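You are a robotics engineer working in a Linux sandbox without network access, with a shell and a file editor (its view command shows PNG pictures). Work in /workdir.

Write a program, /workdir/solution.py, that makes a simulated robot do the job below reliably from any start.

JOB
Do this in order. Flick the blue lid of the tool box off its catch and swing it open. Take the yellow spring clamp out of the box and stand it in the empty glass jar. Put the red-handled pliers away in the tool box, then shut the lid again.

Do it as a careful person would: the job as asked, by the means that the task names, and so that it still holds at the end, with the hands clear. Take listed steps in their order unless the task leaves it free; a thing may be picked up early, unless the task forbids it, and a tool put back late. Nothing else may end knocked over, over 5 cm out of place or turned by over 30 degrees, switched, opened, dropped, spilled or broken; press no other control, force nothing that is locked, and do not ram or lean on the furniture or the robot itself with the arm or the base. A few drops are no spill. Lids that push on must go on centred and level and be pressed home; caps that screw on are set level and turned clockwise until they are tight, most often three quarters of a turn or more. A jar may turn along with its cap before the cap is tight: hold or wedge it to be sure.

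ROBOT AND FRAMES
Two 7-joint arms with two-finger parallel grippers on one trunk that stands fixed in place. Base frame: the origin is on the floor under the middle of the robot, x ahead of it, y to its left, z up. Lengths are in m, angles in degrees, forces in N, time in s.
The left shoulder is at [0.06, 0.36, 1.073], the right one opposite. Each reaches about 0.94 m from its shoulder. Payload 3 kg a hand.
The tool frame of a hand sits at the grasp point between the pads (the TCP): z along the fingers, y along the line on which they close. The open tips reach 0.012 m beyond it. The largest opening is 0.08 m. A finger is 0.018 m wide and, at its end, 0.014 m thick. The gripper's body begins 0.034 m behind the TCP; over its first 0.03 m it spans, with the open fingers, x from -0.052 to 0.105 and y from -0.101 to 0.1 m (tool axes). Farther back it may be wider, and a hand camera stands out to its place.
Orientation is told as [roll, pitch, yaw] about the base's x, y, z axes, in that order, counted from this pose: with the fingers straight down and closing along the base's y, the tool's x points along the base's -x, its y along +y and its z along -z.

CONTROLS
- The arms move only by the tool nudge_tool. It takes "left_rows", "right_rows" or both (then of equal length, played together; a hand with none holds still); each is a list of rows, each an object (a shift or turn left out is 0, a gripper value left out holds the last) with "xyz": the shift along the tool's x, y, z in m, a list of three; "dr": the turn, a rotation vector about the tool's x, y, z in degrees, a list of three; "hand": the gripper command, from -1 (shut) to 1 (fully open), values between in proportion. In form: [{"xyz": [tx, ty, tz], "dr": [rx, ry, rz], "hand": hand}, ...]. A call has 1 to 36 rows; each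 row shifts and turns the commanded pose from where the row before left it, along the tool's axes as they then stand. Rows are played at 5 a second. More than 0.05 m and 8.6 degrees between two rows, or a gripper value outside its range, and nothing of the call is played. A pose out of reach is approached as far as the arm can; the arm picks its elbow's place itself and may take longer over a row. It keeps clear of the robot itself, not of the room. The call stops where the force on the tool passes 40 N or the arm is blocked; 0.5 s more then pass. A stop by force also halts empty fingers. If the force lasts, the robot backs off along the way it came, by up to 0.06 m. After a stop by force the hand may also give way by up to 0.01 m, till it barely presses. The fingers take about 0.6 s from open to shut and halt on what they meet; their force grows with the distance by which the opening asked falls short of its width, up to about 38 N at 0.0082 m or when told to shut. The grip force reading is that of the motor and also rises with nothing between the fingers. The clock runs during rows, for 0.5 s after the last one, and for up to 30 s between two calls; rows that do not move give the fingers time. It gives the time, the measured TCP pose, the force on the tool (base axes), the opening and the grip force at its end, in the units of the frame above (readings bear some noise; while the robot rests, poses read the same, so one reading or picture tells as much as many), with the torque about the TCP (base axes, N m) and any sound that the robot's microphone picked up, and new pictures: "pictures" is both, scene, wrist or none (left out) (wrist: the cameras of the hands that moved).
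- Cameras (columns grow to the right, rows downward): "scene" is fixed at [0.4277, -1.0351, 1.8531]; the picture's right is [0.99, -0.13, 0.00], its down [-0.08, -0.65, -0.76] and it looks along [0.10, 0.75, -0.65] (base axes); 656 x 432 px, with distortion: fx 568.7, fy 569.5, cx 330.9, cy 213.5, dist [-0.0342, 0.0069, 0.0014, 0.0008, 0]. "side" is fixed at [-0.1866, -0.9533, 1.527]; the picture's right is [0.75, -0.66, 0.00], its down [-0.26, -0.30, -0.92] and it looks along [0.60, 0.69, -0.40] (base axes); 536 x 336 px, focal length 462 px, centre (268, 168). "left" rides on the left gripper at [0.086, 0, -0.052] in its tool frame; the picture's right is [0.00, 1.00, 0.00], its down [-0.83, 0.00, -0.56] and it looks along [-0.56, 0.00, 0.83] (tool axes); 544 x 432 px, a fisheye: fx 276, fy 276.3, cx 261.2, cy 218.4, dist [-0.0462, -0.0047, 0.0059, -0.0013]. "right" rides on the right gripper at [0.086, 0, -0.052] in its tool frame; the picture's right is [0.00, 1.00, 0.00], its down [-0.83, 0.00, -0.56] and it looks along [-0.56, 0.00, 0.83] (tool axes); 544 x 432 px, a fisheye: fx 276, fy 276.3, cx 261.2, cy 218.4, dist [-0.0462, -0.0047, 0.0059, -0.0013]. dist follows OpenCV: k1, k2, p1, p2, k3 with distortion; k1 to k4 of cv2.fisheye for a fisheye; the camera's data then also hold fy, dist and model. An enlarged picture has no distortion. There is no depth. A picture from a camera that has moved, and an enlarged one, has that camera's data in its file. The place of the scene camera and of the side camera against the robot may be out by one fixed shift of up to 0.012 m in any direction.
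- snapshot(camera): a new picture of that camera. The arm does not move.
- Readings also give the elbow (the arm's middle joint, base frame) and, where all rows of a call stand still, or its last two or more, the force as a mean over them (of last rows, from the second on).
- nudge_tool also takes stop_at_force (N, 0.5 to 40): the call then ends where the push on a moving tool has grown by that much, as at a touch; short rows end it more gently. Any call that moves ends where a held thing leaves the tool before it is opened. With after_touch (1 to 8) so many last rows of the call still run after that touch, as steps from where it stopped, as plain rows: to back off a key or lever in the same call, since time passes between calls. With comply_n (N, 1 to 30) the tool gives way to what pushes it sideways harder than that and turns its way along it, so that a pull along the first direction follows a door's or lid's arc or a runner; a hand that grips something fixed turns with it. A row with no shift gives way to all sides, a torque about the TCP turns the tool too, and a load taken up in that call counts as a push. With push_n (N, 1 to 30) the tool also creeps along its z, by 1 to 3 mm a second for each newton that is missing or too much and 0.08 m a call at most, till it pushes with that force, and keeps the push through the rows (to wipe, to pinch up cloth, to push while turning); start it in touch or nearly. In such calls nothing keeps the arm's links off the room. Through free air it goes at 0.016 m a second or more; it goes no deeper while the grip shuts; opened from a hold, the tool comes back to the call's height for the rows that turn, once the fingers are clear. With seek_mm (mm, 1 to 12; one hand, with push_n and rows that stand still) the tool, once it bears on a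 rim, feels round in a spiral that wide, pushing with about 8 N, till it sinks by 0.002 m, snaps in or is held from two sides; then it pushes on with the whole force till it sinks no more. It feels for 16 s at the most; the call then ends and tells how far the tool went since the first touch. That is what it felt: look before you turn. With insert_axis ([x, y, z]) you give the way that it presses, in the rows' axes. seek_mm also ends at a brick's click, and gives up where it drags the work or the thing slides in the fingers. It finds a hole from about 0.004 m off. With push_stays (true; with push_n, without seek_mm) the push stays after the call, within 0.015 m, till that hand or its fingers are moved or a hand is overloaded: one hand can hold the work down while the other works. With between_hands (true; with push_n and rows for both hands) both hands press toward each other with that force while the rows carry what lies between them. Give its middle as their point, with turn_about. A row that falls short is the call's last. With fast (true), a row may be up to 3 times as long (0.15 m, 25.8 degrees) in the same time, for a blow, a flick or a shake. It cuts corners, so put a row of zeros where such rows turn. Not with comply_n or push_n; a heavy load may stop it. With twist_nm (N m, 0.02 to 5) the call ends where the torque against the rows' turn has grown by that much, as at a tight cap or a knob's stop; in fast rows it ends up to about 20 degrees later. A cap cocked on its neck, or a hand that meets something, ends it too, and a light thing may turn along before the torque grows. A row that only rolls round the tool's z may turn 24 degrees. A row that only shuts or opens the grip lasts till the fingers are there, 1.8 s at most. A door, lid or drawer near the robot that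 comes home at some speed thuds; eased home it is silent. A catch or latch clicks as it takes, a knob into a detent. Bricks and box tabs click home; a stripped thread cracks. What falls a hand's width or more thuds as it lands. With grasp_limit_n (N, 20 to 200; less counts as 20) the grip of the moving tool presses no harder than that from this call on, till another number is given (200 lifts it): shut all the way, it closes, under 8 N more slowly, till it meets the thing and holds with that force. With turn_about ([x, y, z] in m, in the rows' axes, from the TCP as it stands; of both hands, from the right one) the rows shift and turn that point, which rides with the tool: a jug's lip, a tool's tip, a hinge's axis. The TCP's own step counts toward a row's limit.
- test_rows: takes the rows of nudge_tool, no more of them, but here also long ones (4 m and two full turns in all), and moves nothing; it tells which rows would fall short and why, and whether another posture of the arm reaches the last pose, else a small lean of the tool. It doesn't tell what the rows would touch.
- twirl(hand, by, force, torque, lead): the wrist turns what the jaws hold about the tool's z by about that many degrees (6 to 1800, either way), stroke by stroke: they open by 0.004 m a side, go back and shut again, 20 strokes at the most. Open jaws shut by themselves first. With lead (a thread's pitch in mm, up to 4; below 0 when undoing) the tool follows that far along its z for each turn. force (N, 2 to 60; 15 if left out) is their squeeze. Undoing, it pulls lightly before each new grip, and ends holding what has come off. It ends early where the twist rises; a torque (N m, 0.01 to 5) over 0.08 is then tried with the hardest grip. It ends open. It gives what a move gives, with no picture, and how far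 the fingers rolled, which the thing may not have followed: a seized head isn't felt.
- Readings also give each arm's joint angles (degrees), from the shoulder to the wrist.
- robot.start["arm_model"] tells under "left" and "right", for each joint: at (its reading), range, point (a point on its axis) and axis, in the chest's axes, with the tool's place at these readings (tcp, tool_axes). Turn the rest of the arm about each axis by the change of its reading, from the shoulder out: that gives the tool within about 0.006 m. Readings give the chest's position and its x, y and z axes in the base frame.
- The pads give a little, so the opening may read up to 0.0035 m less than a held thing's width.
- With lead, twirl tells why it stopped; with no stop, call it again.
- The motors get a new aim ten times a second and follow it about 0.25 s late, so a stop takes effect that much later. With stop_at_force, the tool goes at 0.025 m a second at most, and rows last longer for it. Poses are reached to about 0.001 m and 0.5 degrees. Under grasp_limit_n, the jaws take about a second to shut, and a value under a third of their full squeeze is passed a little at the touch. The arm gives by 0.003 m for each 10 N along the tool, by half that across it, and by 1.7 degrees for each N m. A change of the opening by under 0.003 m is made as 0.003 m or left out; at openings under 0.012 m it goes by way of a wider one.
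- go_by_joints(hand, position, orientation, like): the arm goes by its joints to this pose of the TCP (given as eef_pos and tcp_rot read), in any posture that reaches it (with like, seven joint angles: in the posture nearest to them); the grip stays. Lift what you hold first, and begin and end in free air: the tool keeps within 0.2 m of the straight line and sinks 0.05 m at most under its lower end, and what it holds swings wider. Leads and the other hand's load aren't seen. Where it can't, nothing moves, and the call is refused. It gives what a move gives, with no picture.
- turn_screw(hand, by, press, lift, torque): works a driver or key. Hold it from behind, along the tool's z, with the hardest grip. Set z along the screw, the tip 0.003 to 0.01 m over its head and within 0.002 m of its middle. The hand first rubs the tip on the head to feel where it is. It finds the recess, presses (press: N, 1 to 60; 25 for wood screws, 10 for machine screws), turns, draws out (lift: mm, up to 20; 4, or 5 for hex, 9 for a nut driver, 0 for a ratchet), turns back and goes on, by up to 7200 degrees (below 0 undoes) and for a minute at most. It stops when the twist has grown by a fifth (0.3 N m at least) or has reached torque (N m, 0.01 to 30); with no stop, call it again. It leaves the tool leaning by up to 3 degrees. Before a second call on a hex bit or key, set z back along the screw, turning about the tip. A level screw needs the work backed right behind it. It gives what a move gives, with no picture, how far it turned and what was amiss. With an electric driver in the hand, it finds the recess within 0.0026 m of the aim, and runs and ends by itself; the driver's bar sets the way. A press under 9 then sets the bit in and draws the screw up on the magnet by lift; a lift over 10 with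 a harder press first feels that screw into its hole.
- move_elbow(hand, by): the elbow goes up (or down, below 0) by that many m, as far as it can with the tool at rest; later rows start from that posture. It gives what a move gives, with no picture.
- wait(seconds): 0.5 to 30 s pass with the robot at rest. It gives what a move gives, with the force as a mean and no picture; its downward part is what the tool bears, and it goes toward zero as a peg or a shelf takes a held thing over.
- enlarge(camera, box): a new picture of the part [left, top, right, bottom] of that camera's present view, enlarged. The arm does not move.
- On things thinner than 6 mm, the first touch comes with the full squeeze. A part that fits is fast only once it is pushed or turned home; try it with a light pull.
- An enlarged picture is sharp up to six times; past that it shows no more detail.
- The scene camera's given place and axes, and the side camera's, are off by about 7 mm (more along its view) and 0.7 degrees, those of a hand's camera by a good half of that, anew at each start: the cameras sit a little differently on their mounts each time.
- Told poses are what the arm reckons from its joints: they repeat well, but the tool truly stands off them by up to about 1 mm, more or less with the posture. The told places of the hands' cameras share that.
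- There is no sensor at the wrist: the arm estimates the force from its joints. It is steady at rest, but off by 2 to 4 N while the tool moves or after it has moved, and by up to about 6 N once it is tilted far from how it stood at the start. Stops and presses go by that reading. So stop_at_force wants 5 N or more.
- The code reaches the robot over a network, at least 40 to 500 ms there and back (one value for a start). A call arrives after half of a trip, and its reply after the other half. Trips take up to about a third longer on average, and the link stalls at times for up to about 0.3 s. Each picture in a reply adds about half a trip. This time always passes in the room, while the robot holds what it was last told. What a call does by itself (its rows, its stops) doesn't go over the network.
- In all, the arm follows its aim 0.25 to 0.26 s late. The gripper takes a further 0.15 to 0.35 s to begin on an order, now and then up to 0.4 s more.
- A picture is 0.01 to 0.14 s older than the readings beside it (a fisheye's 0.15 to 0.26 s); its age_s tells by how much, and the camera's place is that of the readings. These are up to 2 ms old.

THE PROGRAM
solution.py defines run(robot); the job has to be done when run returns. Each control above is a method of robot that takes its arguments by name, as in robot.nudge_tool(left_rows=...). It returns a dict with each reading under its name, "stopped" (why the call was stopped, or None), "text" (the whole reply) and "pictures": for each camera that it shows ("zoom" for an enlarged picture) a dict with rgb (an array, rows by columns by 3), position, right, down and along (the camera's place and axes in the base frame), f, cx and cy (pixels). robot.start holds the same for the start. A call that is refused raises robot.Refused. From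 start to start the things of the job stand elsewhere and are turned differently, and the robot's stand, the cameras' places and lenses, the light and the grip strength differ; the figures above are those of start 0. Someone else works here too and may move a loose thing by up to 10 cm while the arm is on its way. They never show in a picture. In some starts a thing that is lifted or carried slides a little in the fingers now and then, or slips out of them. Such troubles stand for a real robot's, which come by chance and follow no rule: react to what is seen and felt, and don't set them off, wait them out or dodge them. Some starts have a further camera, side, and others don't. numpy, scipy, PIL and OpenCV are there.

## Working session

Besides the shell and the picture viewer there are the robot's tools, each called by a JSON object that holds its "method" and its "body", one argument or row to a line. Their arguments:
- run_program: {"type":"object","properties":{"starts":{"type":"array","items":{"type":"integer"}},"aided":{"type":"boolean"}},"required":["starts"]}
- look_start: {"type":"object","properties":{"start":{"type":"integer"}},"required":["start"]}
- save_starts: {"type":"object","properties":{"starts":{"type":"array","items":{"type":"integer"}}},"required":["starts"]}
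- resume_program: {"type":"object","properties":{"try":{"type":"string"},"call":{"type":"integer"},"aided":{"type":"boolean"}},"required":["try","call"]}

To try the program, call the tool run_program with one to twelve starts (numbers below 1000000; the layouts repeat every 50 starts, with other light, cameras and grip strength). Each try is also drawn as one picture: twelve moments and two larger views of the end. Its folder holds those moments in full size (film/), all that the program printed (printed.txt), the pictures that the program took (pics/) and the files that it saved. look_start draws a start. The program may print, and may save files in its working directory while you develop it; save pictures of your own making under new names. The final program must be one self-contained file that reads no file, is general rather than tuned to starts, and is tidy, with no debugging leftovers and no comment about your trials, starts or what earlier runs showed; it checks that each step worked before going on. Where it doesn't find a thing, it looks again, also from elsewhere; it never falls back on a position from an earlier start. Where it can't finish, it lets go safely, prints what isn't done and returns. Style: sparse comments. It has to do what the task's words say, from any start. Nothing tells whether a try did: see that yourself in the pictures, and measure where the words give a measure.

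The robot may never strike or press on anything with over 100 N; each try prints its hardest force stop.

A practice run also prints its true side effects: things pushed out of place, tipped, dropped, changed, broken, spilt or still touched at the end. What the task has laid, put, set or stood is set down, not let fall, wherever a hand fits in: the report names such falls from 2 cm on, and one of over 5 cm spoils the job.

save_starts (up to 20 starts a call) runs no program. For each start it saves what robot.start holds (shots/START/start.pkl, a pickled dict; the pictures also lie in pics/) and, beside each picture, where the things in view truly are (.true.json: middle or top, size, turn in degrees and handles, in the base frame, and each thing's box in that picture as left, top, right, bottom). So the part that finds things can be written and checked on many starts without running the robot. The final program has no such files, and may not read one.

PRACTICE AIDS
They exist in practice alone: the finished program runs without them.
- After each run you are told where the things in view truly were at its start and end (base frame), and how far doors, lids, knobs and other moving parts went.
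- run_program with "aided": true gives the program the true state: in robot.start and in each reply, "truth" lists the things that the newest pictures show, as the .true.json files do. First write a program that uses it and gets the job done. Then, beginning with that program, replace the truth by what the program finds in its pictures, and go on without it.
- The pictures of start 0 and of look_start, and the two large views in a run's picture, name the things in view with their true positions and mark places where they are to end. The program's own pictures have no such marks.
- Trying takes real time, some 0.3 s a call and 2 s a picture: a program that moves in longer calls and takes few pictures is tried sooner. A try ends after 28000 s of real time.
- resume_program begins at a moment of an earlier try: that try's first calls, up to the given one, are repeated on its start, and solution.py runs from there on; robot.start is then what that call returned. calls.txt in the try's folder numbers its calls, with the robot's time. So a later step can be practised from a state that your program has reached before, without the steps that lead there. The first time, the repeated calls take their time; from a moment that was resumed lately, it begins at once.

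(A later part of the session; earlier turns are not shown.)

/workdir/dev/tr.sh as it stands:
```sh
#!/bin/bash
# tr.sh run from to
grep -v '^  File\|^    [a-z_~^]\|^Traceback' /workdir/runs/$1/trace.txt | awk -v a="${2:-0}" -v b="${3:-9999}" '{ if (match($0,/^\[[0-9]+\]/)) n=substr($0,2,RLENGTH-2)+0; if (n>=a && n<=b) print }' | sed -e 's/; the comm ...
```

{"method": "run_program", "body": {
  "starts": [22,4,5,6,7,8,9,10],
  "aided": true
}}

```text
start 22: the program ran to its end; ended at 276 s after 129 calls; force stops 0; side effects: none; picture: runs/031_start22/film.png
truly, at the start (base frame, m): tool box lid middle [0.729, 0.05, 0.987], turned to -0.0 degrees (shut 0.0, open 105.0); preserving jar middle [0.61, -0.425, 0.876], turned -122.0 degrees; pliers middle [0.642, 0.454, 0.828], turned -81.0 degrees; cheese safe right door middle [0.489, 0.62, 1.3], turned to 0.0 degrees (shut 0.0, open 95.0)
truly, at the end (base frame, m): tool box lid middle [0.732, 0.046, 0.987], turned to -0.0 degrees (shut 0.0, open 105.0); spring clamp middle [0.616, -0.448, 0.905], turned -101.0 degrees; preserving jar middle [0.606, -0.429, 0.876], turned -119.0 degrees; pliers middle [0.741, 0.04, 0.832], turned 42.0 degrees; cheese safe right door middle [0.489, 0.62, 1.3], turned to 0.0 degrees (shut 0.0, open 95.0); cheese safe left door middle [0.191, 0.62, 1.3], turned to 0.0 degrees (shut 0.0, open 95.0)
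truly, parts that move: tool box lid turns from 0 (shut) to 105 (open) degrees: -0 at the start, -0 to 105 on the way, -0 at the end; cheese safe right door turns from 0 (shut) to 95 (open) degrees: 0 at the start, 0 to 0 on the way, 0 at the end; left hot plate heat dial turns from 210 (shut) to 0 (open) degrees: 210 at the start, 210 to 210 on the way, 210 at the end; raisins tin lid turns from 0 (shut) to 105 (open) degrees: -0 at the start, -0 to -0 on the way, -0 at the end; vanilla tin lid turns from 0 (shut) to 105 (open) degrees: -0 at the start, -0 to -0 on the way, -0 at the end; poppy tin lid turns from 0 (shut) to 105 (open) degrees: -0 at the start, -0 to -0 on the way, -0 at the end; cheese safe left door turns from 0 (shut) to 95 (open) degrees: 0 at the start, 0 to 0 on the way, 0 at the end; right hot plate heat dial turns from 210 (shut) to 0 (open) degrees: 210 at the start, 210 to 210 on the way, 210 at the end
[100] Trying to shut the lid: the fingers missed the lid's tab.
[113] Trying to shut the lid: the lid has not latched.
[129] Done.

start 4: the program ran to its end; ended at 195 s after 105 calls; force stops 0; side effects: none; picture: runs/031_start4/film.png
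truly, at the start (base frame, m): tool box lid middle [0.679, 0.05, 0.987], turned to -0.0 degrees (shut 0.0, open 105.0); preserving jar middle [0.61, -0.459, 0.876], turned 110.0 degrees; pliers middle [0.588, 0.486, 0.828], turned -171.0 degrees; cheese safe right door middle [0.439, 0.62, 1.3], turned to 0.0 degrees (shut 0.0, open 95.0)
truly, at the end (base frame, m): tool box lid middle [0.681, 0.05, 0.987], turned to -0.0 degrees (shut 0.0, open 105.0); spring clamp middle [0.616, -0.48, 0.904], turned -64.0 degrees; preserving jar middle [0.609, -0.46, 0.876], turned 111.0 degrees; pliers middle [0.698, 0.048, 0.832], turned 141.0 degrees; cheese safe right door middle [0.439, 0.62, 1.3], turned to 0.0 degrees (shut 0.0, open 95.0); cheese safe left door middle [0.141, 0.62, 1.3], turned to 0.0 degrees (shut 0.0, open 95.0)
truly, parts that move: tool box lid turns from 0 (shut) to 105 (open) degrees: -0 at the start, -0 to 105 on the way, -0 at the end; cheese safe right door turns from 0 (shut) to 95 (open) degrees: 0 at the start, 0 to 0 on the way, 0 at the end; jam table spoon drawer slides from 0 (shut) to 352 (open) mm: 0 at the start, 0 to 0 on the way, 0 at the end; left hot plate heat dial turns from 210 (shut) to 0 (open) degrees: 210 at the start, 210 to 210 on the way, 210 at the end; jam table lid drawer slides from 0 (shut) to 352 (open) mm: 0 at the start, 0 to 0 on the way, 0 at the end; raisins tin lid turns from 0 (shut) to 105 (open) degrees: -0 at the start, -0 to -0 on the way, -0 at the end; vanilla tin lid turns from 0 (shut) to 105 (open) degrees: -0 at the start, -0 to -0 on the way, -0 at the end; poppy tin lid turns from 0 (shut) to 105 (open) degrees: -0 at the start, -0 to -0 on the way, -0 at the end
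[105] Done.

start 5: the program ran to its end; ended at 221 s after 105 calls; force stops 0; side effects: none; picture: runs/031_start5/film.png
truly, at the start (base frame, m): tool box lid middle [0.629, 0.0, 0.987], turned to -0.0 degrees (shut 0.0, open 105.0); preserving jar middle [0.504, -0.366, 0.876], turned 27.0 degrees; pliers middle [0.541, 0.461, 0.828], turned 50.0 degrees; cheese safe right door middle [0.389, 0.57, 1.3], turned to 0.0 degrees (shut 0.0, open 95.0)
truly, at the end (base frame, m): tool box lid middle [0.628, 0.001, 0.987], turned to -0.0 degrees (shut 0.0, open 105.0); spring clamp middle [0.524, -0.375, 0.905], turned -30.0 degrees; preserving jar middle [0.505, -0.366, 0.876], turned 27.0 degrees; pliers middle [0.631, -0.003, 0.832], turned -43.0 degrees; tool box top [0.629, 0.001, 0.824], turned -91.0 degrees; cheese safe right door middle [0.389, 0.57, 1.3], turned to 0.0 degrees (shut 0.0, open 95.0); cheese safe left door middle [0.091, 0.57, 1.3], turned to 0.0 degrees (shut 0.0, open 95.0); wheel of hard cheese middle [0.21, 0.69, 1.096], turned -180.0 degrees
truly, parts that move: tool box lid turns from 0 (shut) to 105 (open) degrees: -0 at the start, -0 to 105 on the way, -0 at the end; cheese safe right door turns from 0 (shut) to 95 (open) degrees: 0 at the start, 0 to 0 on the way, 0 at the end; cheese safe left door turns from 0 (shut) to 95 (open) degrees: 0 at the start, 0 to 0 on the way, 0 at the end; left hot plate heat dial turns from 210 (shut) to 0 (open) degrees: 210 at the start, 210 to 210 on the way, 210 at the end; raisins tin lid turns from 0 (shut) to 105 (open) degrees: -0 at the start, -0 to -0 on the way, -0 at the end; vanilla tin lid turns from 0 (shut) to 105 (open) degrees: -0 at the start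, -0 to -0 on the way, -0 at the end; poppy tin lid turns from 0 (shut) to 105 (open) degrees: -0 at the start, -0 to -0 on the way, -0 at the end; slow cooker heat dial turns from 210 (shut) to 0 (open) degrees: 210 at the start, 210 to 210 on the way, 210 at the end
[105] Done.

start 6: the program ran to its end; ended at 228 s after 130 calls; force stops 0; side effects: none; picture: runs/031_start6/film.png
truly, at the start (base frame, m): tool box lid middle [0.629, 0.0, 0.987], turned to -0.0 degrees (shut 0.0, open 105.0); preserving jar middle [0.589, -0.378, 0.876], turned -124.0 degrees; pliers middle [0.612, 0.407, 0.828], turned -72.0 degrees; cheese safe right door middle [0.389, 0.57, 1.3], turned to 0.0 degrees (shut 0.0, open 95.0)
truly, at the end (base frame, m): tool box lid middle [0.629, -0.002, 0.987], turned to -0.0 degrees (shut 0.0, open 105.0); spring clamp middle [0.588, -0.4, 0.904], turned -91.0 degrees; preserving jar middle [0.589, -0.379, 0.876], turned -123.0 degrees; pliers middle [0.638, -0.01, 0.832], turned 43.0 degrees; tool box top [0.63, -0.002, 0.824], turned -90.0 degrees; cheese safe right door middle [0.389, 0.57, 1.3], turned to 0.0 degrees (shut 0.0, open 95.0)
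truly, parts that move: tool box lid turns from 0 (shut) to 105 (open) degrees: -0 at the start, -0 to 105 on the way, -0 at the end; cheese safe right door turns from 0 (shut) to 95 (open) degrees: 0 at the start, 0 to 0 on the way, 0 at the end; jam table spoon drawer slides from 0 (shut) to 352 (open) mm: 0 at the start, 0 to 0 on the way, 0 at the end; left hot plate heat dial turns from 210 (shut) to 0 (open) degrees: 210 at the start, 210 to 210 on the way, 210 at the end; jam table lid drawer slides from 0 (shut) to 352 (open) mm: 0 at the start, 0 to 0 on the way, 0 at the end; raisins tin lid turns from 0 (shut) to 105 (open) degrees: -0 at the start, -0 to -0 on the way, -0 at the end; vanilla tin lid turns from 0 (shut) to 105 (open) degrees: -0 at the start, -0 to -0 on the way, -0 at the end; poppy tin lid turns from 0 (shut) to 105 (open) degrees: -0 at the start, -0 to -0 on the way, -0 at the end
[89] Trying to put the pliers in the box: the pliers slipped out of the fingers.
[130] Done.

start 7: the program ran to its end; ended at 281 s after 142 calls; force stops 0; side effects: none; picture: runs/031_start7/film.png
truly, at the start (base frame, m): tool box lid middle [0.679, 0.0, 0.987], turned to -0.0 degrees (shut 0.0, open 105.0); preserving jar middle [0.587, -0.512, 0.876], turned -56.0 degrees; pliers middle [0.653, 0.313, 0.828], turned 49.0 degrees; cheese safe right door middle [0.439, 0.57, 1.3], turned to 0.0 degrees (shut 0.0, open 95.0)
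truly, at the end (base frame, m): tool box lid middle [0.681, -0.004, 0.987], turned to -0.0 degrees (shut 0.0, open 105.0); spring clamp middle [0.59, -0.535, 0.904], turned -69.0 degrees; preserving jar middle [0.587, -0.514, 0.876], turned -56.0 degrees; pliers middle [0.691, -0.01, 0.832], turned 39.0 degrees; tool box top [0.682, -0.004, 0.824], turned -90.0 degrees; cheese safe right door middle [0.439, 0.57, 1.3], turned to 0.0 degrees (shut 0.0, open 95.0); cheese safe left door middle [0.141, 0.57, 1.3], turned to 0.0 degrees (shut 0.0, open 95.0)
truly, parts that move: tool box lid turns from 0 (shut) to 105 (open) degrees: -0 at the start, -0 to 105 on the way, -0 at the end; cheese safe right door turns from 0 (shut) to 95 (open) degrees: 0 at the start, 0 to 0 on the way, 0 at the end; slow cooker heat dial turns from 210 (shut) to 0 (open) degrees: 210 at the start, 210 to 210 on the way, 210 at the end; left hot plate heat dial turns from 210 (shut) to 0 (open) degrees: 210 at the start, 210 to 210 on the way, 210 at the end; raisins tin lid turns from 0 (shut) to 105 (open) degrees: -0 at the start, -0 to -0 on the way, -0 at the end; vanilla tin lid turns from 0 (shut) to 105 (open) degrees: -0 at the start, -0 to -0 on the way, -0 at the end; poppy tin lid turns from 0 (shut) to 105 (open) degrees: -0 at the start, -0 to -0 on the way, -0 at the end; right hot plate heat dial turns from 210 (shut) to 0 (open) degrees: 210 at the start, 210 to 210 on the way, 210 at the end
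[101] Trying to shut the lid: the right arm stopped in row 4 (right hand): the held thing left the tool; the commanded pose is now the measured one.
[112] Trying to shut the lid: the lid has not latched.
[125] Trying to shut the lid: the lid has not latched.
[142] Done.

start 8: the program ran to its end; ended at 200 s after 99 calls; force stops 0; side effects: none; picture: runs/031_start8/film.png
truly, at the start (base frame, m): tool box lid middle [0.629, 0.0, 0.987], turned to -0.0 degrees (shut 0.0, open 105.0); preserving jar middle [0.538, -0.312, 0.876], turned 31.0 degrees; pliers middle [0.523, 0.486, 0.828], turned 121.0 degrees; cheese safe right door middle [0.389, 0.57, 1.3], turned to 0.0 degrees (shut 0.0, open 95.0)
truly, at the end (base frame, m): tool box lid middle [0.629, 0.0, 0.987], turned to -0.0 degrees (shut 0.0, open 105.0); spring clamp middle [0.553, -0.328, 0.904], turned -56.0 degrees; preserving jar middle [0.538, -0.312, 0.876], turned 32.0 degrees; pliers middle [0.647, -0.005, 0.832], turned 40.0 degrees; tool box top [0.63, 0.0, 0.824], turned -91.0 degrees; cheese safe right door middle [0.389, 0.57, 1.3], turned to 0.0 degrees (shut 0.0, open 95.0); 500 g brass weight middle [0.73, 0.452, 0.847], turned -90.0 degrees; 200 g brass weight middle [0.73, 0.514, 0.84], turned -90.0 degrees
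truly, parts that move: tool box lid turns from 0 (shut) to 105 (open) degrees: -0 at the start, -0 to 105 on the way, -0 at the end; cheese safe right door turns from 0 (shut) to 95 (open) degrees: 0 at the start, 0 to 0 on the way, 0 at the end; jam table spoon drawer slides from 0 (shut) to 352 (open) mm: 0 at the start, 0 to 0 on the way, 0 at the end; left hot plate heat dial turns from 210 (shut) to 0 (open) degrees: 210 at the start, 210 to 210 on the way, 210 at the end; jam table lid drawer slides from 0 (shut) to 352 (open) mm: 0 at the start, 0 to 0 on the way, 0 at the end; raisins tin lid turns from 0 (shut) to 105 (open) degrees: -0 at the start, -0 to -0 on the way, -0 at the end; vanilla tin lid turns from 0 (shut) to 105 (open) degrees: -0 at the start, -0 to -0 on the way, -0 at the end; poppy tin lid turns from 0 (shut) to 105 (open) degrees: -0 at the start, -0 to -0 on the way, -0 at the end
[99] Done.

start 9: the program ran to its end; ended at 186 s after 98 calls; force stops 0; side effects: none; picture: runs/031_start9/film.png
truly, at the start (base frame, m): tool box lid middle [0.679, 0.0, 0.987], turned to -0.0 degrees (shut 0.0, open 105.0); preserving jar middle [0.553, -0.3, 0.876], turned -25.0 degrees; pliers middle [0.601, 0.373, 0.828], turned 102.0 degrees; cheese safe right door middle [0.439, 0.57, 1.3], turned to 0.0 degrees (shut 0.0, open 95.0)
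truly, at the end (base frame, m): tool box lid middle [0.682, 0.0, 0.987], turned to -0.0 degrees (shut 0.0, open 105.0); spring clamp middle [0.563, -0.319, 0.908], turned -88.0 degrees; preserving jar middle [0.549, -0.303, 0.876], turned -24.0 degrees; pliers middle [0.69, -0.011, 0.832], turned 43.0 degrees; tool box top [0.683, 0.0, 0.824], turned -89.0 degrees; cheese safe right door middle [0.439, 0.57, 1.3], turned to 0.0 degrees (shut 0.0, open 95.0)
truly, parts that move: tool box lid turns from 0 (shut) to 105 (open) degrees: -0 at the start, -0 to 104.3 on the way, -0 at the end; cheese safe right door turns from 0 (shut) to 95 (open) degrees: 0 at the start, 0 to 0 on the way, 0 at the end; jam table spoon drawer slides from 0 (shut) to 352 (open) mm: 0 at the start, 0 to 0 on the way, 0 at the end; left hot plate heat dial turns from 210 (shut) to 0 (open) degrees: 210 at the start, 210 to 210 on the way, 210 at the end; jam table lid drawer slides from 0 (shut) to 352 (open) mm: 0 at the start, 0 to 0 on the way, 0 at the end; raisins tin lid turns from 0 (shut) to 105 (open) degrees: -0 at the start, -0 to -0 on the way, -0 at the end; vanilla tin lid turns from 0 (shut) to 105 (open) degrees: -0 at the start, -0 to -0 on the way, -0 at the end; poppy tin lid turns from 0 (shut) to 105 (open) degrees: -0 at the start, -0 to -0 on the way, -0 at the end
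[98] Done.

start 10: the program ran to its end; ended at 238 s after 112 calls; force stops 0; side effects: none; picture: runs/031_start10/film.png
truly, at the start (base frame, m): tool box lid middle [0.629, 0.0, 0.987], turned to -0.0 degrees (shut 0.0, open 105.0); preserving jar middle [0.512, -0.416, 0.876], turned -97.0 degrees; pliers middle [0.605, 0.286, 0.828], turned 20.0 degrees; cheese safe right door middle [0.389, 0.57, 1.3], turned to 0.0 degrees (shut 0.0, open 95.0)
truly, at the end (base frame, m): tool box lid middle [0.629, 0.0, 0.987], turned to -0.0 degrees (shut 0.0, open 105.0); spring clamp middle [0.527, -0.433, 0.904], turned -52.0 degrees; preserving jar middle [0.512, -0.418, 0.876], turned -94.0 degrees; pliers middle [0.636, -0.009, 0.832], turned 42.0 degrees; tool box top [0.63, 0.0, 0.824], turned -89.0 degrees; cheese safe right door middle [0.389, 0.57, 1.3], turned to 0.0 degrees (shut 0.0, open 95.0)
truly, parts that move: tool box lid turns from 0 (shut) to 105 (open) degrees: -0 at the start, -0 to 104.5 on the way, -0 at the end; cheese safe right door turns from 0 (shut) to 95 (open) degrees: 0 at the start, 0 to 0 on the way, 0 at the end; slow cooker heat dial turns from 210 (shut) to 0 (open) degrees: 210 at the start, 210 to 210 on the way, 210 at the end; jam table spoon drawer slides from 0 (shut) to 352 (open) mm: 0 at the start, 0 to 0 on the way, 0 at the end; left hot plate heat dial turns from 210 (shut) to 0 (open) degrees: 210 at the start, 210 to 210 on the way, 210 at the end; jam table lid drawer slides from 0 (shut) to 352 (open) mm: 0 at the start, 0 to 0 on the way, 0 at the end; raisins tin lid turns from 0 (shut) to 105 (open) degrees: -0 at the start, -0 to -0 on the way, -0 at the end; vanilla tin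 lid turns from 0 (shut) to 105 (open) degrees: -0 at the start, -0 to -0 on the way, -0 at the end
[112] Done.
```

```bash
cd /workdir && W=250 dev/tr.sh 031_start22 88 129; echo; W=250 dev/tr.sh 031_start7 92 142
```

```text
[88] nudge left t=188.8 [0.8823, 0.0527, 1.1831] [0.1, 43.7, 178.9] F [-0.7, 1.8, -1.3] op 0.08 0.1 q [6, 52, 36, 45, -53, 53, -141]
[89] nudge left t=190.6 [0.8765, 0.0531, 1.1616] [-0.1, 44.0, 178.7] F [2.4, 1.1, 6.2] op 0.08 0.1 q [4, 49, 36, 54, -54, 48, -137]
[90] nudge left t=192.5 [0.8754, 0.0538, 1.1625] [0.3, 43.8, 179.2] F [-3.3, 3.2, 5.7] op 0.0 16.5 q [4, 49, 36, 54, -54, 48, -137]
[91] nudge left t=195.1 [0.8743, 0.0535, 1.1633] [0.3, 43.8, 179.2] F [-0.8, 1.8, -1.9] op 0.08 0.1 q [4, 48, 36, 54, -54, 48, -137]
[92] nudge left t=196.5 [0.8831, 0.0525, 1.1831] [0.0, 43.3, 178.9] F [-0.6, 1.4, -0.8] op 0.08 0.0 q [7, 52, 36, 44, -53, 54, -142]
[93] go_by left t=199.3 [0.7193, -0.0799, 1.2036] [-28.2, 53.1, 163.7] F [0.1, 1.8, -1.8] op 0.08 0.1 q [20, 32, 32, 73, -76, 66, -112]
[94] go_by left t=201.1 [0.5511, -0.1216, 1.2573] [-92.2, 75.1, 102.3] F [-1.2, 0.0, -2.8] op 0.08 0.0 q [31, 13, 32, 102, -102, 81, -82]
[95] go_by left t=202.8 [0.5659, -0.0453, 1.1099] [-123.7, 79.6, 65.1] F [-1.9, 1.3, -2.0] op 0.08 0.1 q [27, 13, 27, 123, -118, 79, -51]
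[96] go_by left t=204.7 [0.5259, 0.059, 0.9653] [-26.9, 90.0, 152.1] F [-0.4, 0.9, -1.8] op 0.08 0.1 q [23, 12, 23, 145, -134, 76, -20]
 travel left [ 19. 13. 26. 145. -134. 77. -21.] True
[97] nudge left t=206.7 [0.5259, 0.0589, 0.9653] [-31.6, 90.0, 147.5] F [-0.9, 1.2, -1.9] op 0.0 20.2 q [23, 12, 23, 145, -134, 76, -20]
[98] look left lid: [0.892, 0.021, 1.037] now=105.0; pliers: [0.725, 0.014, 0.832] yaw=42.0 tilt=1 foot=[0.822, 0.841]; box: [0.717, 0.019, 0.881] yaw=-89.0 tilt=0 foot=[0.82, 0.943]
 > fit_box 23 [] (([ 0.728 , 0.0861, -7.1342]), (1.3300956615575943), (0.10714285714285714))
 > fit_box 23 [] (([0.672 , 0.0678, 2.8672]), (1.296004540533535), (0.42857142857142855))
[99] nudge left t=209.3 [0.4822, 0.0586, 0.9646] [-14.2, 89.9, 168.4] F [0.0, 0.9, -1.7] op 0.0 19.9 q [26, 10, 26, 149, -124, 81, -21]
 travel left [ 26. 10. 27. 149. -124. 81. -21.] True
[100] look left 
 > fit_box 24 [] (([0.6567, 0.0697, 5.2582]), (1.0861304554025484), (0.375))
Trying to shut the lid: the fingers missed the lid's tab.
== shut_lid
== press_lid
[101] go_by left t=212.6 [0.4943, 0.0637, 1.0269] [-35.6, 74.3, 165.9] F [-0.4, 0.2, -2.7] op 0.0 20.1 q [26, 2, 28, 140, -94, 72, -49]
[102] go_by left t=214.3 [0.4737, 0.022, 1.0957] [-19.6, 54.7, -176.4] F [-0.6, -0.6, -3.1] op 0.0 19.8 q [26, -6, 27, 130, -64, 63, -77]
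[103] go_by left t=216.0 [0.5188, 0.0416, 1.0627] [-14.5, 29.0, -174.5] F [-0.7, 1.1, -2.3] op 0.0 20.3 q [22, 0, 20, 124, -39, 55, -106]
[104] go_by left t=217.6 [0.5869, 0.0635, 1.0598] [0.0, 15.1, -174.7] F [-2.6, -0.5, 0.1] op 0.0 19.6 q [16, 5, 16, 118, -14, 46, -134]
 travel left [ 14. 5. 18. 118. -14. 46. -134.] True
[105] nudge left t=223.3 [0.5862, 0.0634, 0.9907] [0.0, 15.1, -174.7] F [-1.5, 1.2, 0.7] op 0.0 19.9 q [16, 10, 15, 122, -19, 37, -130]
[106] nudge left t=225.1 [0.5854, 0.063, 1.0599] [0.0, 15.1, -174.7] F [-2.1, 1.7, -0.6] op 0.0 20.4 q [15, 5, 16, 118, -14, 46, -134]
[107] go_by left t=227.8 [0.5315, 0.062, 1.0751] [-10.1, 27.4, -159.8] F [-0.3, 1.7, -1.9] op 0.0 19.8 q [21, 0, 19, 121, -34, 59, -100]
[108] go_by left t=229.7 [0.5014, 0.0691, 1.1195] [0.6, 52.6, -136.1] F [-0.6, 1.8, -0.8] op 0.0 20.4 q [14, -5, 34, 124, -53, 72, -65]
[109] go_by left t=231.5 [0.5041, 0.0861, 1.0413] [-3.9, 77.0, -151.3] F [-2.9, 0.8, -0.7] op 0.0 20.2 q [16, 3, 36, 136, -86, 78, -43]
[110] go_by left t=233.3 [0.4674, 0.0521, 0.9648] [-16.2, 90.0, 169.0] F [-4.0, 0.6, -2.5] op 0.0 20.7 q [28, 11, 28, 148, -119, 83, -22]
 travel left [ 28. 11. 28. 148. -119. 84. -22.] True
[111] look left 
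 > fit_box 25 [] (([0.6518, 0.0674, 5.5505]), (1.0965376402318172), (0.30357142857142855))
 > fit_box 25 [] (([0.7104, 0.1601, 9.462 ]), (2.5408554294464913), (0.30357142857142855))
 > fit_box 25 [] (([0.7198, 0.0227, 0.3693]), (105.08792685833916), (0.5595238095238095))
[112] nudge left t=236.1 [0.53, 0.0224, 0.9651] [7.0, 90.0, -172.6] F [-2.4, 0.0, -0.9] op 0.0 19.8 q [25, 16, 25, 139, -130, 78, -24]
 travel left [ 25. 17. 25. 139. -130. 78. -24.] True
[113] look left 
 > fit_box 26 [] (([0.6925, 0.0019, 8.2634]), (1.4219859484637543), (0.30357142857142855))
 > fit_box 26 [] (([ 0.6479, 0.0163, 12.4681]), (3.207113621665539), (0.19230769230769232))
 > fit_box 26 [] (([0.721 , 0.0209, 0.7485]), (104.99367680305402), (0.5595238095238095))
Trying to shut the lid: the lid has not latched.
== shut_lid
== lower_lid
[114] nudge left t=242.6 [0.8351, 0.0225, 1.1794] [0.2, 58.9, -179.0] F [-1.4, 1.6, -1.6] op 0.0 20.4 q [8, 36, 24, 73, -71, 34, -110]
 travel left [ 8. 35. 23. 73. -70. 33. -110.] True
[115] nudge left t=245.4 [0.8353, 0.0225, 1.1807] [0.2, 58.9, -179.0] F [-1.6, 2.8, -1.4] op 0.08 0.1 q [8, 36, 24, 73, -70, 34, -110]
[116] look left 
 > fit_box 27 [] (([0.7146, 0.0197, 0.6866]), (105.23162098766203), (0.47761194029850745))
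[117] nudge left t=247.2 [0.8845, 0.0213, 1.1801] [0.1, 58.7, -179.1] F [-0.3, 0.2, -1.4] op 0.08 0.0 q [11, 48, 25, 54, -66, 37, -121]
[118] nudge left t=249.0 [0.8785, 0.022, 1.1585] [0.0, 59.1, -179.3] F [1.7, -0.5, 1.1] op 0.08 0.0 q [10, 46, 23, 59, -69, 34, -116]
[119] nudge left t=251.1 [0.8788, 0.0218, 1.1584] [0.1, 59.1, -179.3] F [-1.1, 1.5, 0.9] op 0.07 25.8 q [10, 46, 23, 59, -69, 34, -116]
[120] nudge left t=259.1 [0.6164, 0.0471, 0.9659] [10.2, 89.0, -170.1] F [-3.2, -2.6, -4.4] op 0.07 25.8 q [22, 21, 17, 130, -139, 69, -23]
[121] nudge left t=260.5 [0.6164, 0.0473, 0.9624] [15.0, 89.7, -165.1] F [-3.7, -2.1, 1.4] op 0.0698 25.2 q [23, 21, 16, 130, -140, 71, -23]
[122] nudge left t=261.6 [0.6162, 0.0473, 0.9584] [134.8, 90.0, -45.3] F [-5.4, -0.1, 2.3] op 0.0698 25.3 q [23, 22, 16, 130, -140, 72, -23] heard: click
[123] nudge left t=262.6 [0.6162, 0.0473, 0.9582] [127.6, 90.0, -52.5] F [-4.9, -0.5, 1.4] op 0.0698 26.0 q [23, 22, 16, 130, -140, 72, -23]
[124] nudge left t=264.2 [0.6166, 0.0489, 0.9573] [43.9, 89.9, -135.5] F [-4.4, 2.0, -0.7] op 0.0795 0.1 q [23, 22, 16, 130, -139, 72, -23]
[125] nudge left t=265.7 [0.5926, 0.0482, 0.958] [12.2, 90.0, -167.0] F [-2.0, 0.6, -1.8] op 0.0798 0.0 q [24, 20, 17, 134, -137, 73, -22]
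[126] nudge left t=267.4 [0.5424, 0.048, 0.9652] [12.3, 90.0, -166.9] F [-1.9, 2.4, -3.5] op 0.0798 0.0 q [26, 15, 20, 141, -132, 76, -22]
 travel left [ 26. 15. 20. 141. -132. 76. -22.] True
[127] nudge left t=269.4 [0.542, 0.0477, 0.9651] [14.4, 90.0, -164.8] F [-1.8, 0.8, -1.9] op 0.0 20.4 q [26, 15, 20, 141, -132, 76, -22]
[128] look left lid: [0.732, 0.046, 0.987] now=-0.0; pliers: [0.741, 0.04, 0.832] yaw=42.0 tilt=1 foot=[0.822, 0.841]; box: [0.733, 0.046, 0.881] yaw=-90.0 tilt=0 foot=[0.82, 0.943]
 > fit_box 28 [] (([0.7353, 0.0473, 0.0051]), (-0.5843994031183258), (0.875))
== let_go
[129] nudge left t=276.1 [0.5009, 0.4005, 1.3301] [0.0, -0.1, -0.2] F [-1.8, 1.8, -1.4] op 0.0 20.6 q [8, -17, -10, 98, -3, 98, -3]
 travel left [ 7. -17. -9. 99. -3. 98. -3.] True
Done.

[92] nudge right t=181.7 [0.8054, 0.0011, 1.1621] [-0.3, 45.1, 178.6] F [-1.3, -1.4, 0.8] op 0.0797 0.1 q [3, 38, 38, 71, -62, 48, -120]
[93] nudge right t=183.0 [0.8088, 0.002, 1.1863] [-0.3, 45.1, 178.6] F [-0.5, 0.3, -1.8] op 0.0797 0.0 q [4, 39, 39, 67, -60, 50, -123]
[94] go_by right t=185.6 [0.6362, 0.1065, 1.0999] [14.6, 46.0, -172.7] F [0.5, -1.3, -0.8] op 0.0797 0.1 q [9, 30, 46, 91, -76, 64, -98]
[95] go_by right t=187.2 [0.4681, 0.1303, 1.0475] [32.1, 60.1, -155.8] F [1.0, 0.2, 0.8] op 0.0797 0.0 q [18, 21, 50, 115, -89, 76, -73]
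[96] go_by right t=188.6 [0.4783, 0.0662, 1.0005] [42.5, 76.4, -145.9] F [-2.0, -0.1, 1.7] op 0.0797 0.0 q [20, 20, 44, 128, -106, 81, -49]
[97] go_by right t=190.1 [0.4715, 0.0068, 0.9659] [-93.0, 90.0, 85.9] F [-0.6, 1.6, 0.8] op 0.0797 0.0 q [24, 17, 35, 142, -122, 85, -26]
 travel right [ 23. 17. 36. 142. -122. 85. -26.] True
[98] nudge right t=192.4 [0.4713, 0.0068, 0.9658] [-96.1, 90.0, 82.9] F [-0.3, 0.9, 0.8] op 0.0 34.2 q [24, 17, 35, 142, -122, 85, -26]
[99] look right lid: [0.842, -0.004, 1.037] now=105.0; pliers: [0.676, -0.01, 0.832] yaw=40.0 tilt=1 foot=[0.822, 0.841]; box: [0.667, -0.004, 0.881] yaw=-90.0 tilt=0 foot=[0.82, 0.943]
 > fit_box 23 [] (([ 0.6349, 0.023 , -0.3876]), (0.014887969933779173), (0.375))
[100] nudge right t=194.2 [0.4448, 0.0233, 0.9656] [-87.8, 90.0, 91.6] F [-0.5, 0.0, 1.1] op 0.0 34.0 q [27, 17, 37, 142, -119, 87, -26]
 travel right [ 26. 17. 37. 142. -119. 87. -26.] True
[101] look right 
 > fit_box 24 [] (([0.6122, 0.0402, 3.6812]), (2.795528627935294), (0.375))
Trying to shut the lid: the right arm stopped in row 4 (right hand): the held thing left the tool.
== shut_lid
== press_lid
[102] go_by right t=197.2 [0.4063, 0.088, 1.0101] [32.8, 63.6, -150.6] F [-0.9, -2.2, 1.4] op 0.0 33.8 q [22, 10, 47, 131, -91, 70, -61]
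[103] go_by right t=199.0 [0.3206, 0.1906, 1.0934] [19.2, 44.5, -144.1] F [0.2, -0.7, -0.1] op 0.0 33.7 q [16, 4, 59, 120, -63, 53, -96]
[104] go_by right t=200.4 [0.4387, 0.1205, 1.0723] [10.2, 27.9, -162.1] F [0.0, 1.0, 0.7] op 0.0 34.2 q [10, 7, 48, 117, -42, 51, -113]
[105] go_by right t=201.9 [0.5422, 0.0353, 1.0603] [-0.2, 14.7, -176.5] F [-0.8, -0.6, 0.6] op 0.0 33.8 q [5, 10, 38, 113, -20, 49, -130]
 travel right [ 6. 10. 37. 113. -20. 49. -130.] True
[106] nudge right t=207.4 [0.5415, 0.0356, 0.99] [-0.1, 14.8, -176.4] F [-0.8, -0.9, 1.5] op 0.0 33.9 q [7, 16, 36, 117, -28, 41, -124]
[107] nudge right t=209.1 [0.5414, 0.035, 1.0607] [-0.1, 14.8, -176.4] F [-0.2, 0.0, -0.7] op 0.0 33.8 q [5, 10, 38, 113, -20, 49, -130]
[108] go_by right t=211.5 [0.4916, 0.0288, 1.0638] [15.7, 32.6, -177.9] F [1.2, -1.0, -0.1] op 0.0 34.0 q [13, 4, 38, 120, -46, 57, -101]
[109] go_by right t=213.1 [0.4607, 0.032, 1.0982] [19.9, 60.6, -176.3] F [0.6, 0.6, 0.6] op 0.0 33.5 q [18, -2, 41, 128, -72, 64, -72]
[110] go_by right t=214.6 [0.4569, 0.0126, 1.0248] [34.9, 75.5, -158.0] F [-0.1, 0.7, 2.1] op 0.0 33.8 q [20, 6, 42, 136, -96, 75, -48]
[111] go_by right t=216.1 [0.4233, 0.0279, 0.9656] [-19.4, 90.0, 164.2] F [-1.3, -0.9, 1.2] op 0.0 33.5 q [24, 15, 40, 145, -121, 87, -25]
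 travel right [ 24. 16. 41. 145. -121. 87. -25.] True
[112] look right 
 > fit_box 25 [] (([0.605 , 0.0413, 4.5077]), (2.559436150075501), (0.35714285714285715))
Trying to shut the lid: the lid has not latched.
== shut_lid
== press_lid
[113] go_by right t=219.2 [0.4205, 0.0561, 1.0256] [40.1, 67.5, -144.2] F [-1.1, -0.7, 0.3] op 0.0 33.9 q [22, 5, 44, 136, -94, 68, -58]
[114] go_by right t=220.8 [0.3745, 0.1325, 1.1187] [26.7, 52.4, -144.9] F [-0.3, 0.6, 0.3] op 0.0 34.3 q [23, -5, 44, 126, -68, 52, -91]
[115] go_by right t=222.3 [0.4582, 0.0849, 1.0862] [13.4, 32.5, -163.6] F [0.5, 0.1, -0.1] op 0.0 34.1 q [18, 2, 37, 120, -43, 49, -111]
[116] go_by right t=223.8 [0.5356, 0.035, 1.0601] [0.0, 15.0, -175.5] F [-1.7, -0.6, -0.6] op 0.0 33.4 q [4, 9, 39, 115, -20, 48, -130]
 travel right [ 5. 9. 38. 115. -20. 48. -131.] True
[117] nudge right t=229.3 [0.5339, 0.0356, 0.9906] [0.1, 15.1, -175.5] F [-0.3, 1.7, 1.3] op 0.0 34.5 q [6, 15, 36, 118, -28, 40, -124]
[118] nudge right t=231.0 [0.5337, 0.0355, 1.0602] [0.1, 15.1, -175.5] F [-0.8, -0.8, -0.8] op 0.0 34.0 q [4, 9, 39, 115, -20, 48, -130]
[119] go_by right t=233.3 [0.4662, 0.0545, 1.0678] [19.0, 27.3, -170.0] F [0.3, 1.6, -0.5] op 0.0 34.5 q [14, 5, 41, 118, -42, 61, -109]
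[120] go_by right t=234.8 [0.4214, 0.0761, 1.1155] [34.4, 51.0, -160.8] F [-0.1, -0.5, -0.2] op 0.0 34.2 q [22, 2, 44, 120, -64, 74, -87]
[121] go_by right t=236.4 [0.4412, 0.0339, 1.0374] [49.9, 72.3, -144.4] F [0.7, 0.7, 2.2] op 0.0 34.1 q [24, 8, 42, 133, -92, 80, -56]
[122] go_by right t=238.2 [0.4159, 0.0264, 0.9654] [103.8, 89.9, -71.7] F [-0.5, 1.4, -0.6] op 0.0 34.1 q [24, 15, 42, 146, -121, 87, -25]
 travel right [ 22. 15. 43. 146. -121. 87. -25.] True
[123] look right 
 > fit_box 26 [] (([0.6282, 0.0666, 4.0507]), (5.169307547573456), (0.23214285714285715))
 > fit_box 26 [] (([0.6562, 0.115 , 5.3858]), (2.574676953811607), (0.32142857142857145))
 > fit_box 26 [] (([ 0.6685, 0.0022, -0.7615]), (105.08081040197924), (0.6428571428571429))
[124] nudge right t=240.6 [0.4786, 0.0044, 0.9658] [-115.0, 89.9, 64.1] F [0.2, -0.1, 0.9] op 0.0 34.2 q [21, 18, 37, 142, -124, 85, -26]
 travel right [ 20. 18. 38. 142. -124. 85. -26.] True
[125] look right 
 > fit_box 27 [] (([ 0.652 , 0.0076, -4.6993]), (0.18525455513323694), (0.30357142857142855))
 > fit_box 27 [] (([ 0.6668, 0.0769, -13.2146]), (1.5538365879823768), (0.26785714285714285))
 > fit_box 27 [] (([ 0.6703, -0.0014, 0.0818]), (104.95759177094814), (0.6071428571428571))
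Trying to shut the lid: the lid has not latched.
== shut_lid
== lower_lid
[126] nudge right t=247.4 [0.7871, -0.0006, 1.1812] [-0.1, 42.9, -180.0] F [0.4, 0.3, -0.3] op 0.0 34.1 q [2, 34, 39, 74, -56, 49, -124]
 travel right [ 3. 34. 37. 74. -55. 48. -124.] True
[127] nudge right t=249.3 [0.7872, -0.0007, 1.1811] [-0.1, 42.9, -180.0] F [0.5, 0.4, -0.4] op 0.0799 0.1 q [2, 34, 39, 74, -56, 49, -124]
[128] look right 
 > fit_box 28 [] (([ 0.6681, -0.0022, 0.178 ]), (103.91636137505188), (0.625))
[129] nudge right t=251.6 [0.8355, -0.0014, 1.1824] [0.0, 43.5, -179.9] F [-1.0, -2.2, 0.4] op 0.0799 0.0 q [7, 45, 37, 57, -57, 53, -131]
[130] nudge right t=253.6 [0.8298, -0.0022, 1.1595] [0.0, 43.6, -179.8] F [0.6, 0.6, 1.8] op 0.0799 0.0 q [6, 43, 36, 63, -58, 49, -127]
[131] nudge right t=255.8 [0.8299, -0.0023, 1.1596] [0.0, 43.5, -179.8] F [1.2, 0.6, 3.3] op 0.0698 44.4 q [6, 43, 36, 63, -58, 49, -127]
[132] nudge right t=263.8 [0.5639, -0.0019, 0.9658] [3.0, 88.7, -176.7] F [-3.6, 0.3, -0.8] op 0.0698 44.2 q [15, 22, 32, 133, -134, 77, -28]
[133] nudge right t=265.1 [0.5641, -0.0024, 0.9619] [7.7, 89.5, -171.9] F [-5.5, -0.5, 3.6] op 0.0697 44.1 q [16, 23, 32, 133, -134, 78, -28]
[134] nudge right t=266.2 [0.5637, -0.0022, 0.9587] [132.6, 90.0, -47.0] F [-6.3, -2.1, 5.0] op 0.0697 43.9 q [16, 23, 32, 133, -135, 79, -28]
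[135] nudge right t=267.3 [0.5636, -0.0022, 0.9552] [169.3, 89.5, -10.4] F [-5.5, -2.0, 5.1] op 0.0697 43.8 q [16, 24, 32, 133, -135, 80, -27] heard: click
[136] nudge right t=268.4 [0.5637, -0.0022, 0.9552] [23.7, 89.8, -155.9] F [-3.2, -0.2, -3.8] op 0.0697 43.7 q [16, 24, 32, 133, -135, 79, -27]
[137] nudge right t=270.3 [0.5637, -0.0022, 0.9552] [23.6, 89.8, -156.1] F [-0.4, -0.9, 1.4] op 0.0797 0.1 q [16, 24, 32, 133, -135, 79, -27]
[138] nudge right t=271.6 [0.5409, -0.0025, 0.9593] [19.7, 89.8, -160.0] F [0.4, -1.2, -0.3] op 0.0797 0.1 q [17, 21, 33, 136, -132, 80, -27]
[139] nudge right t=273.3 [0.4904, -0.003, 0.965] [20.1, 89.7, -159.6] F [-0.2, 0.8, -0.3] op 0.0797 0.0 q [20, 17, 36, 142, -127, 83, -26]
 travel right [ 19. 17. 36. 142. -127. 83. -25.] True
[140] nudge right t=275.0 [0.4903, -0.0028, 0.9653] [24.6, 89.8, -155.0] F [-0.6, 0.9, 0.0] op 0.0 33.8 q [20, 17, 36, 142, -127, 83, -26]
[141] look right lid: [0.681, -0.004, 0.987] now=-0.0; pliers: [0.691, -0.01, 0.832] yaw=39.0 tilt=1 foot=[0.822, 0.841]; box: [0.682, -0.004, 0.882] yaw=-90.0 tilt=0 foot=[0.82, 0.943]
 > fit_box 29 [] (([ 0.6818, -0.003 , -0.1817]), (-0.23210226978061793), (0.8392857142857143))
== let_go
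[142] nudge right t=280.7 [0.3399, -0.4002, 1.3304] [0.1, -0.1, 44.9] F [-1.3, 1.5, 0.4] op 0.0 33.3 q [13, -44, -11, 118, -8, 106, -42]
 travel right [ 9. -44. -9. 118. -6. 105. -44.] True
Done.
```

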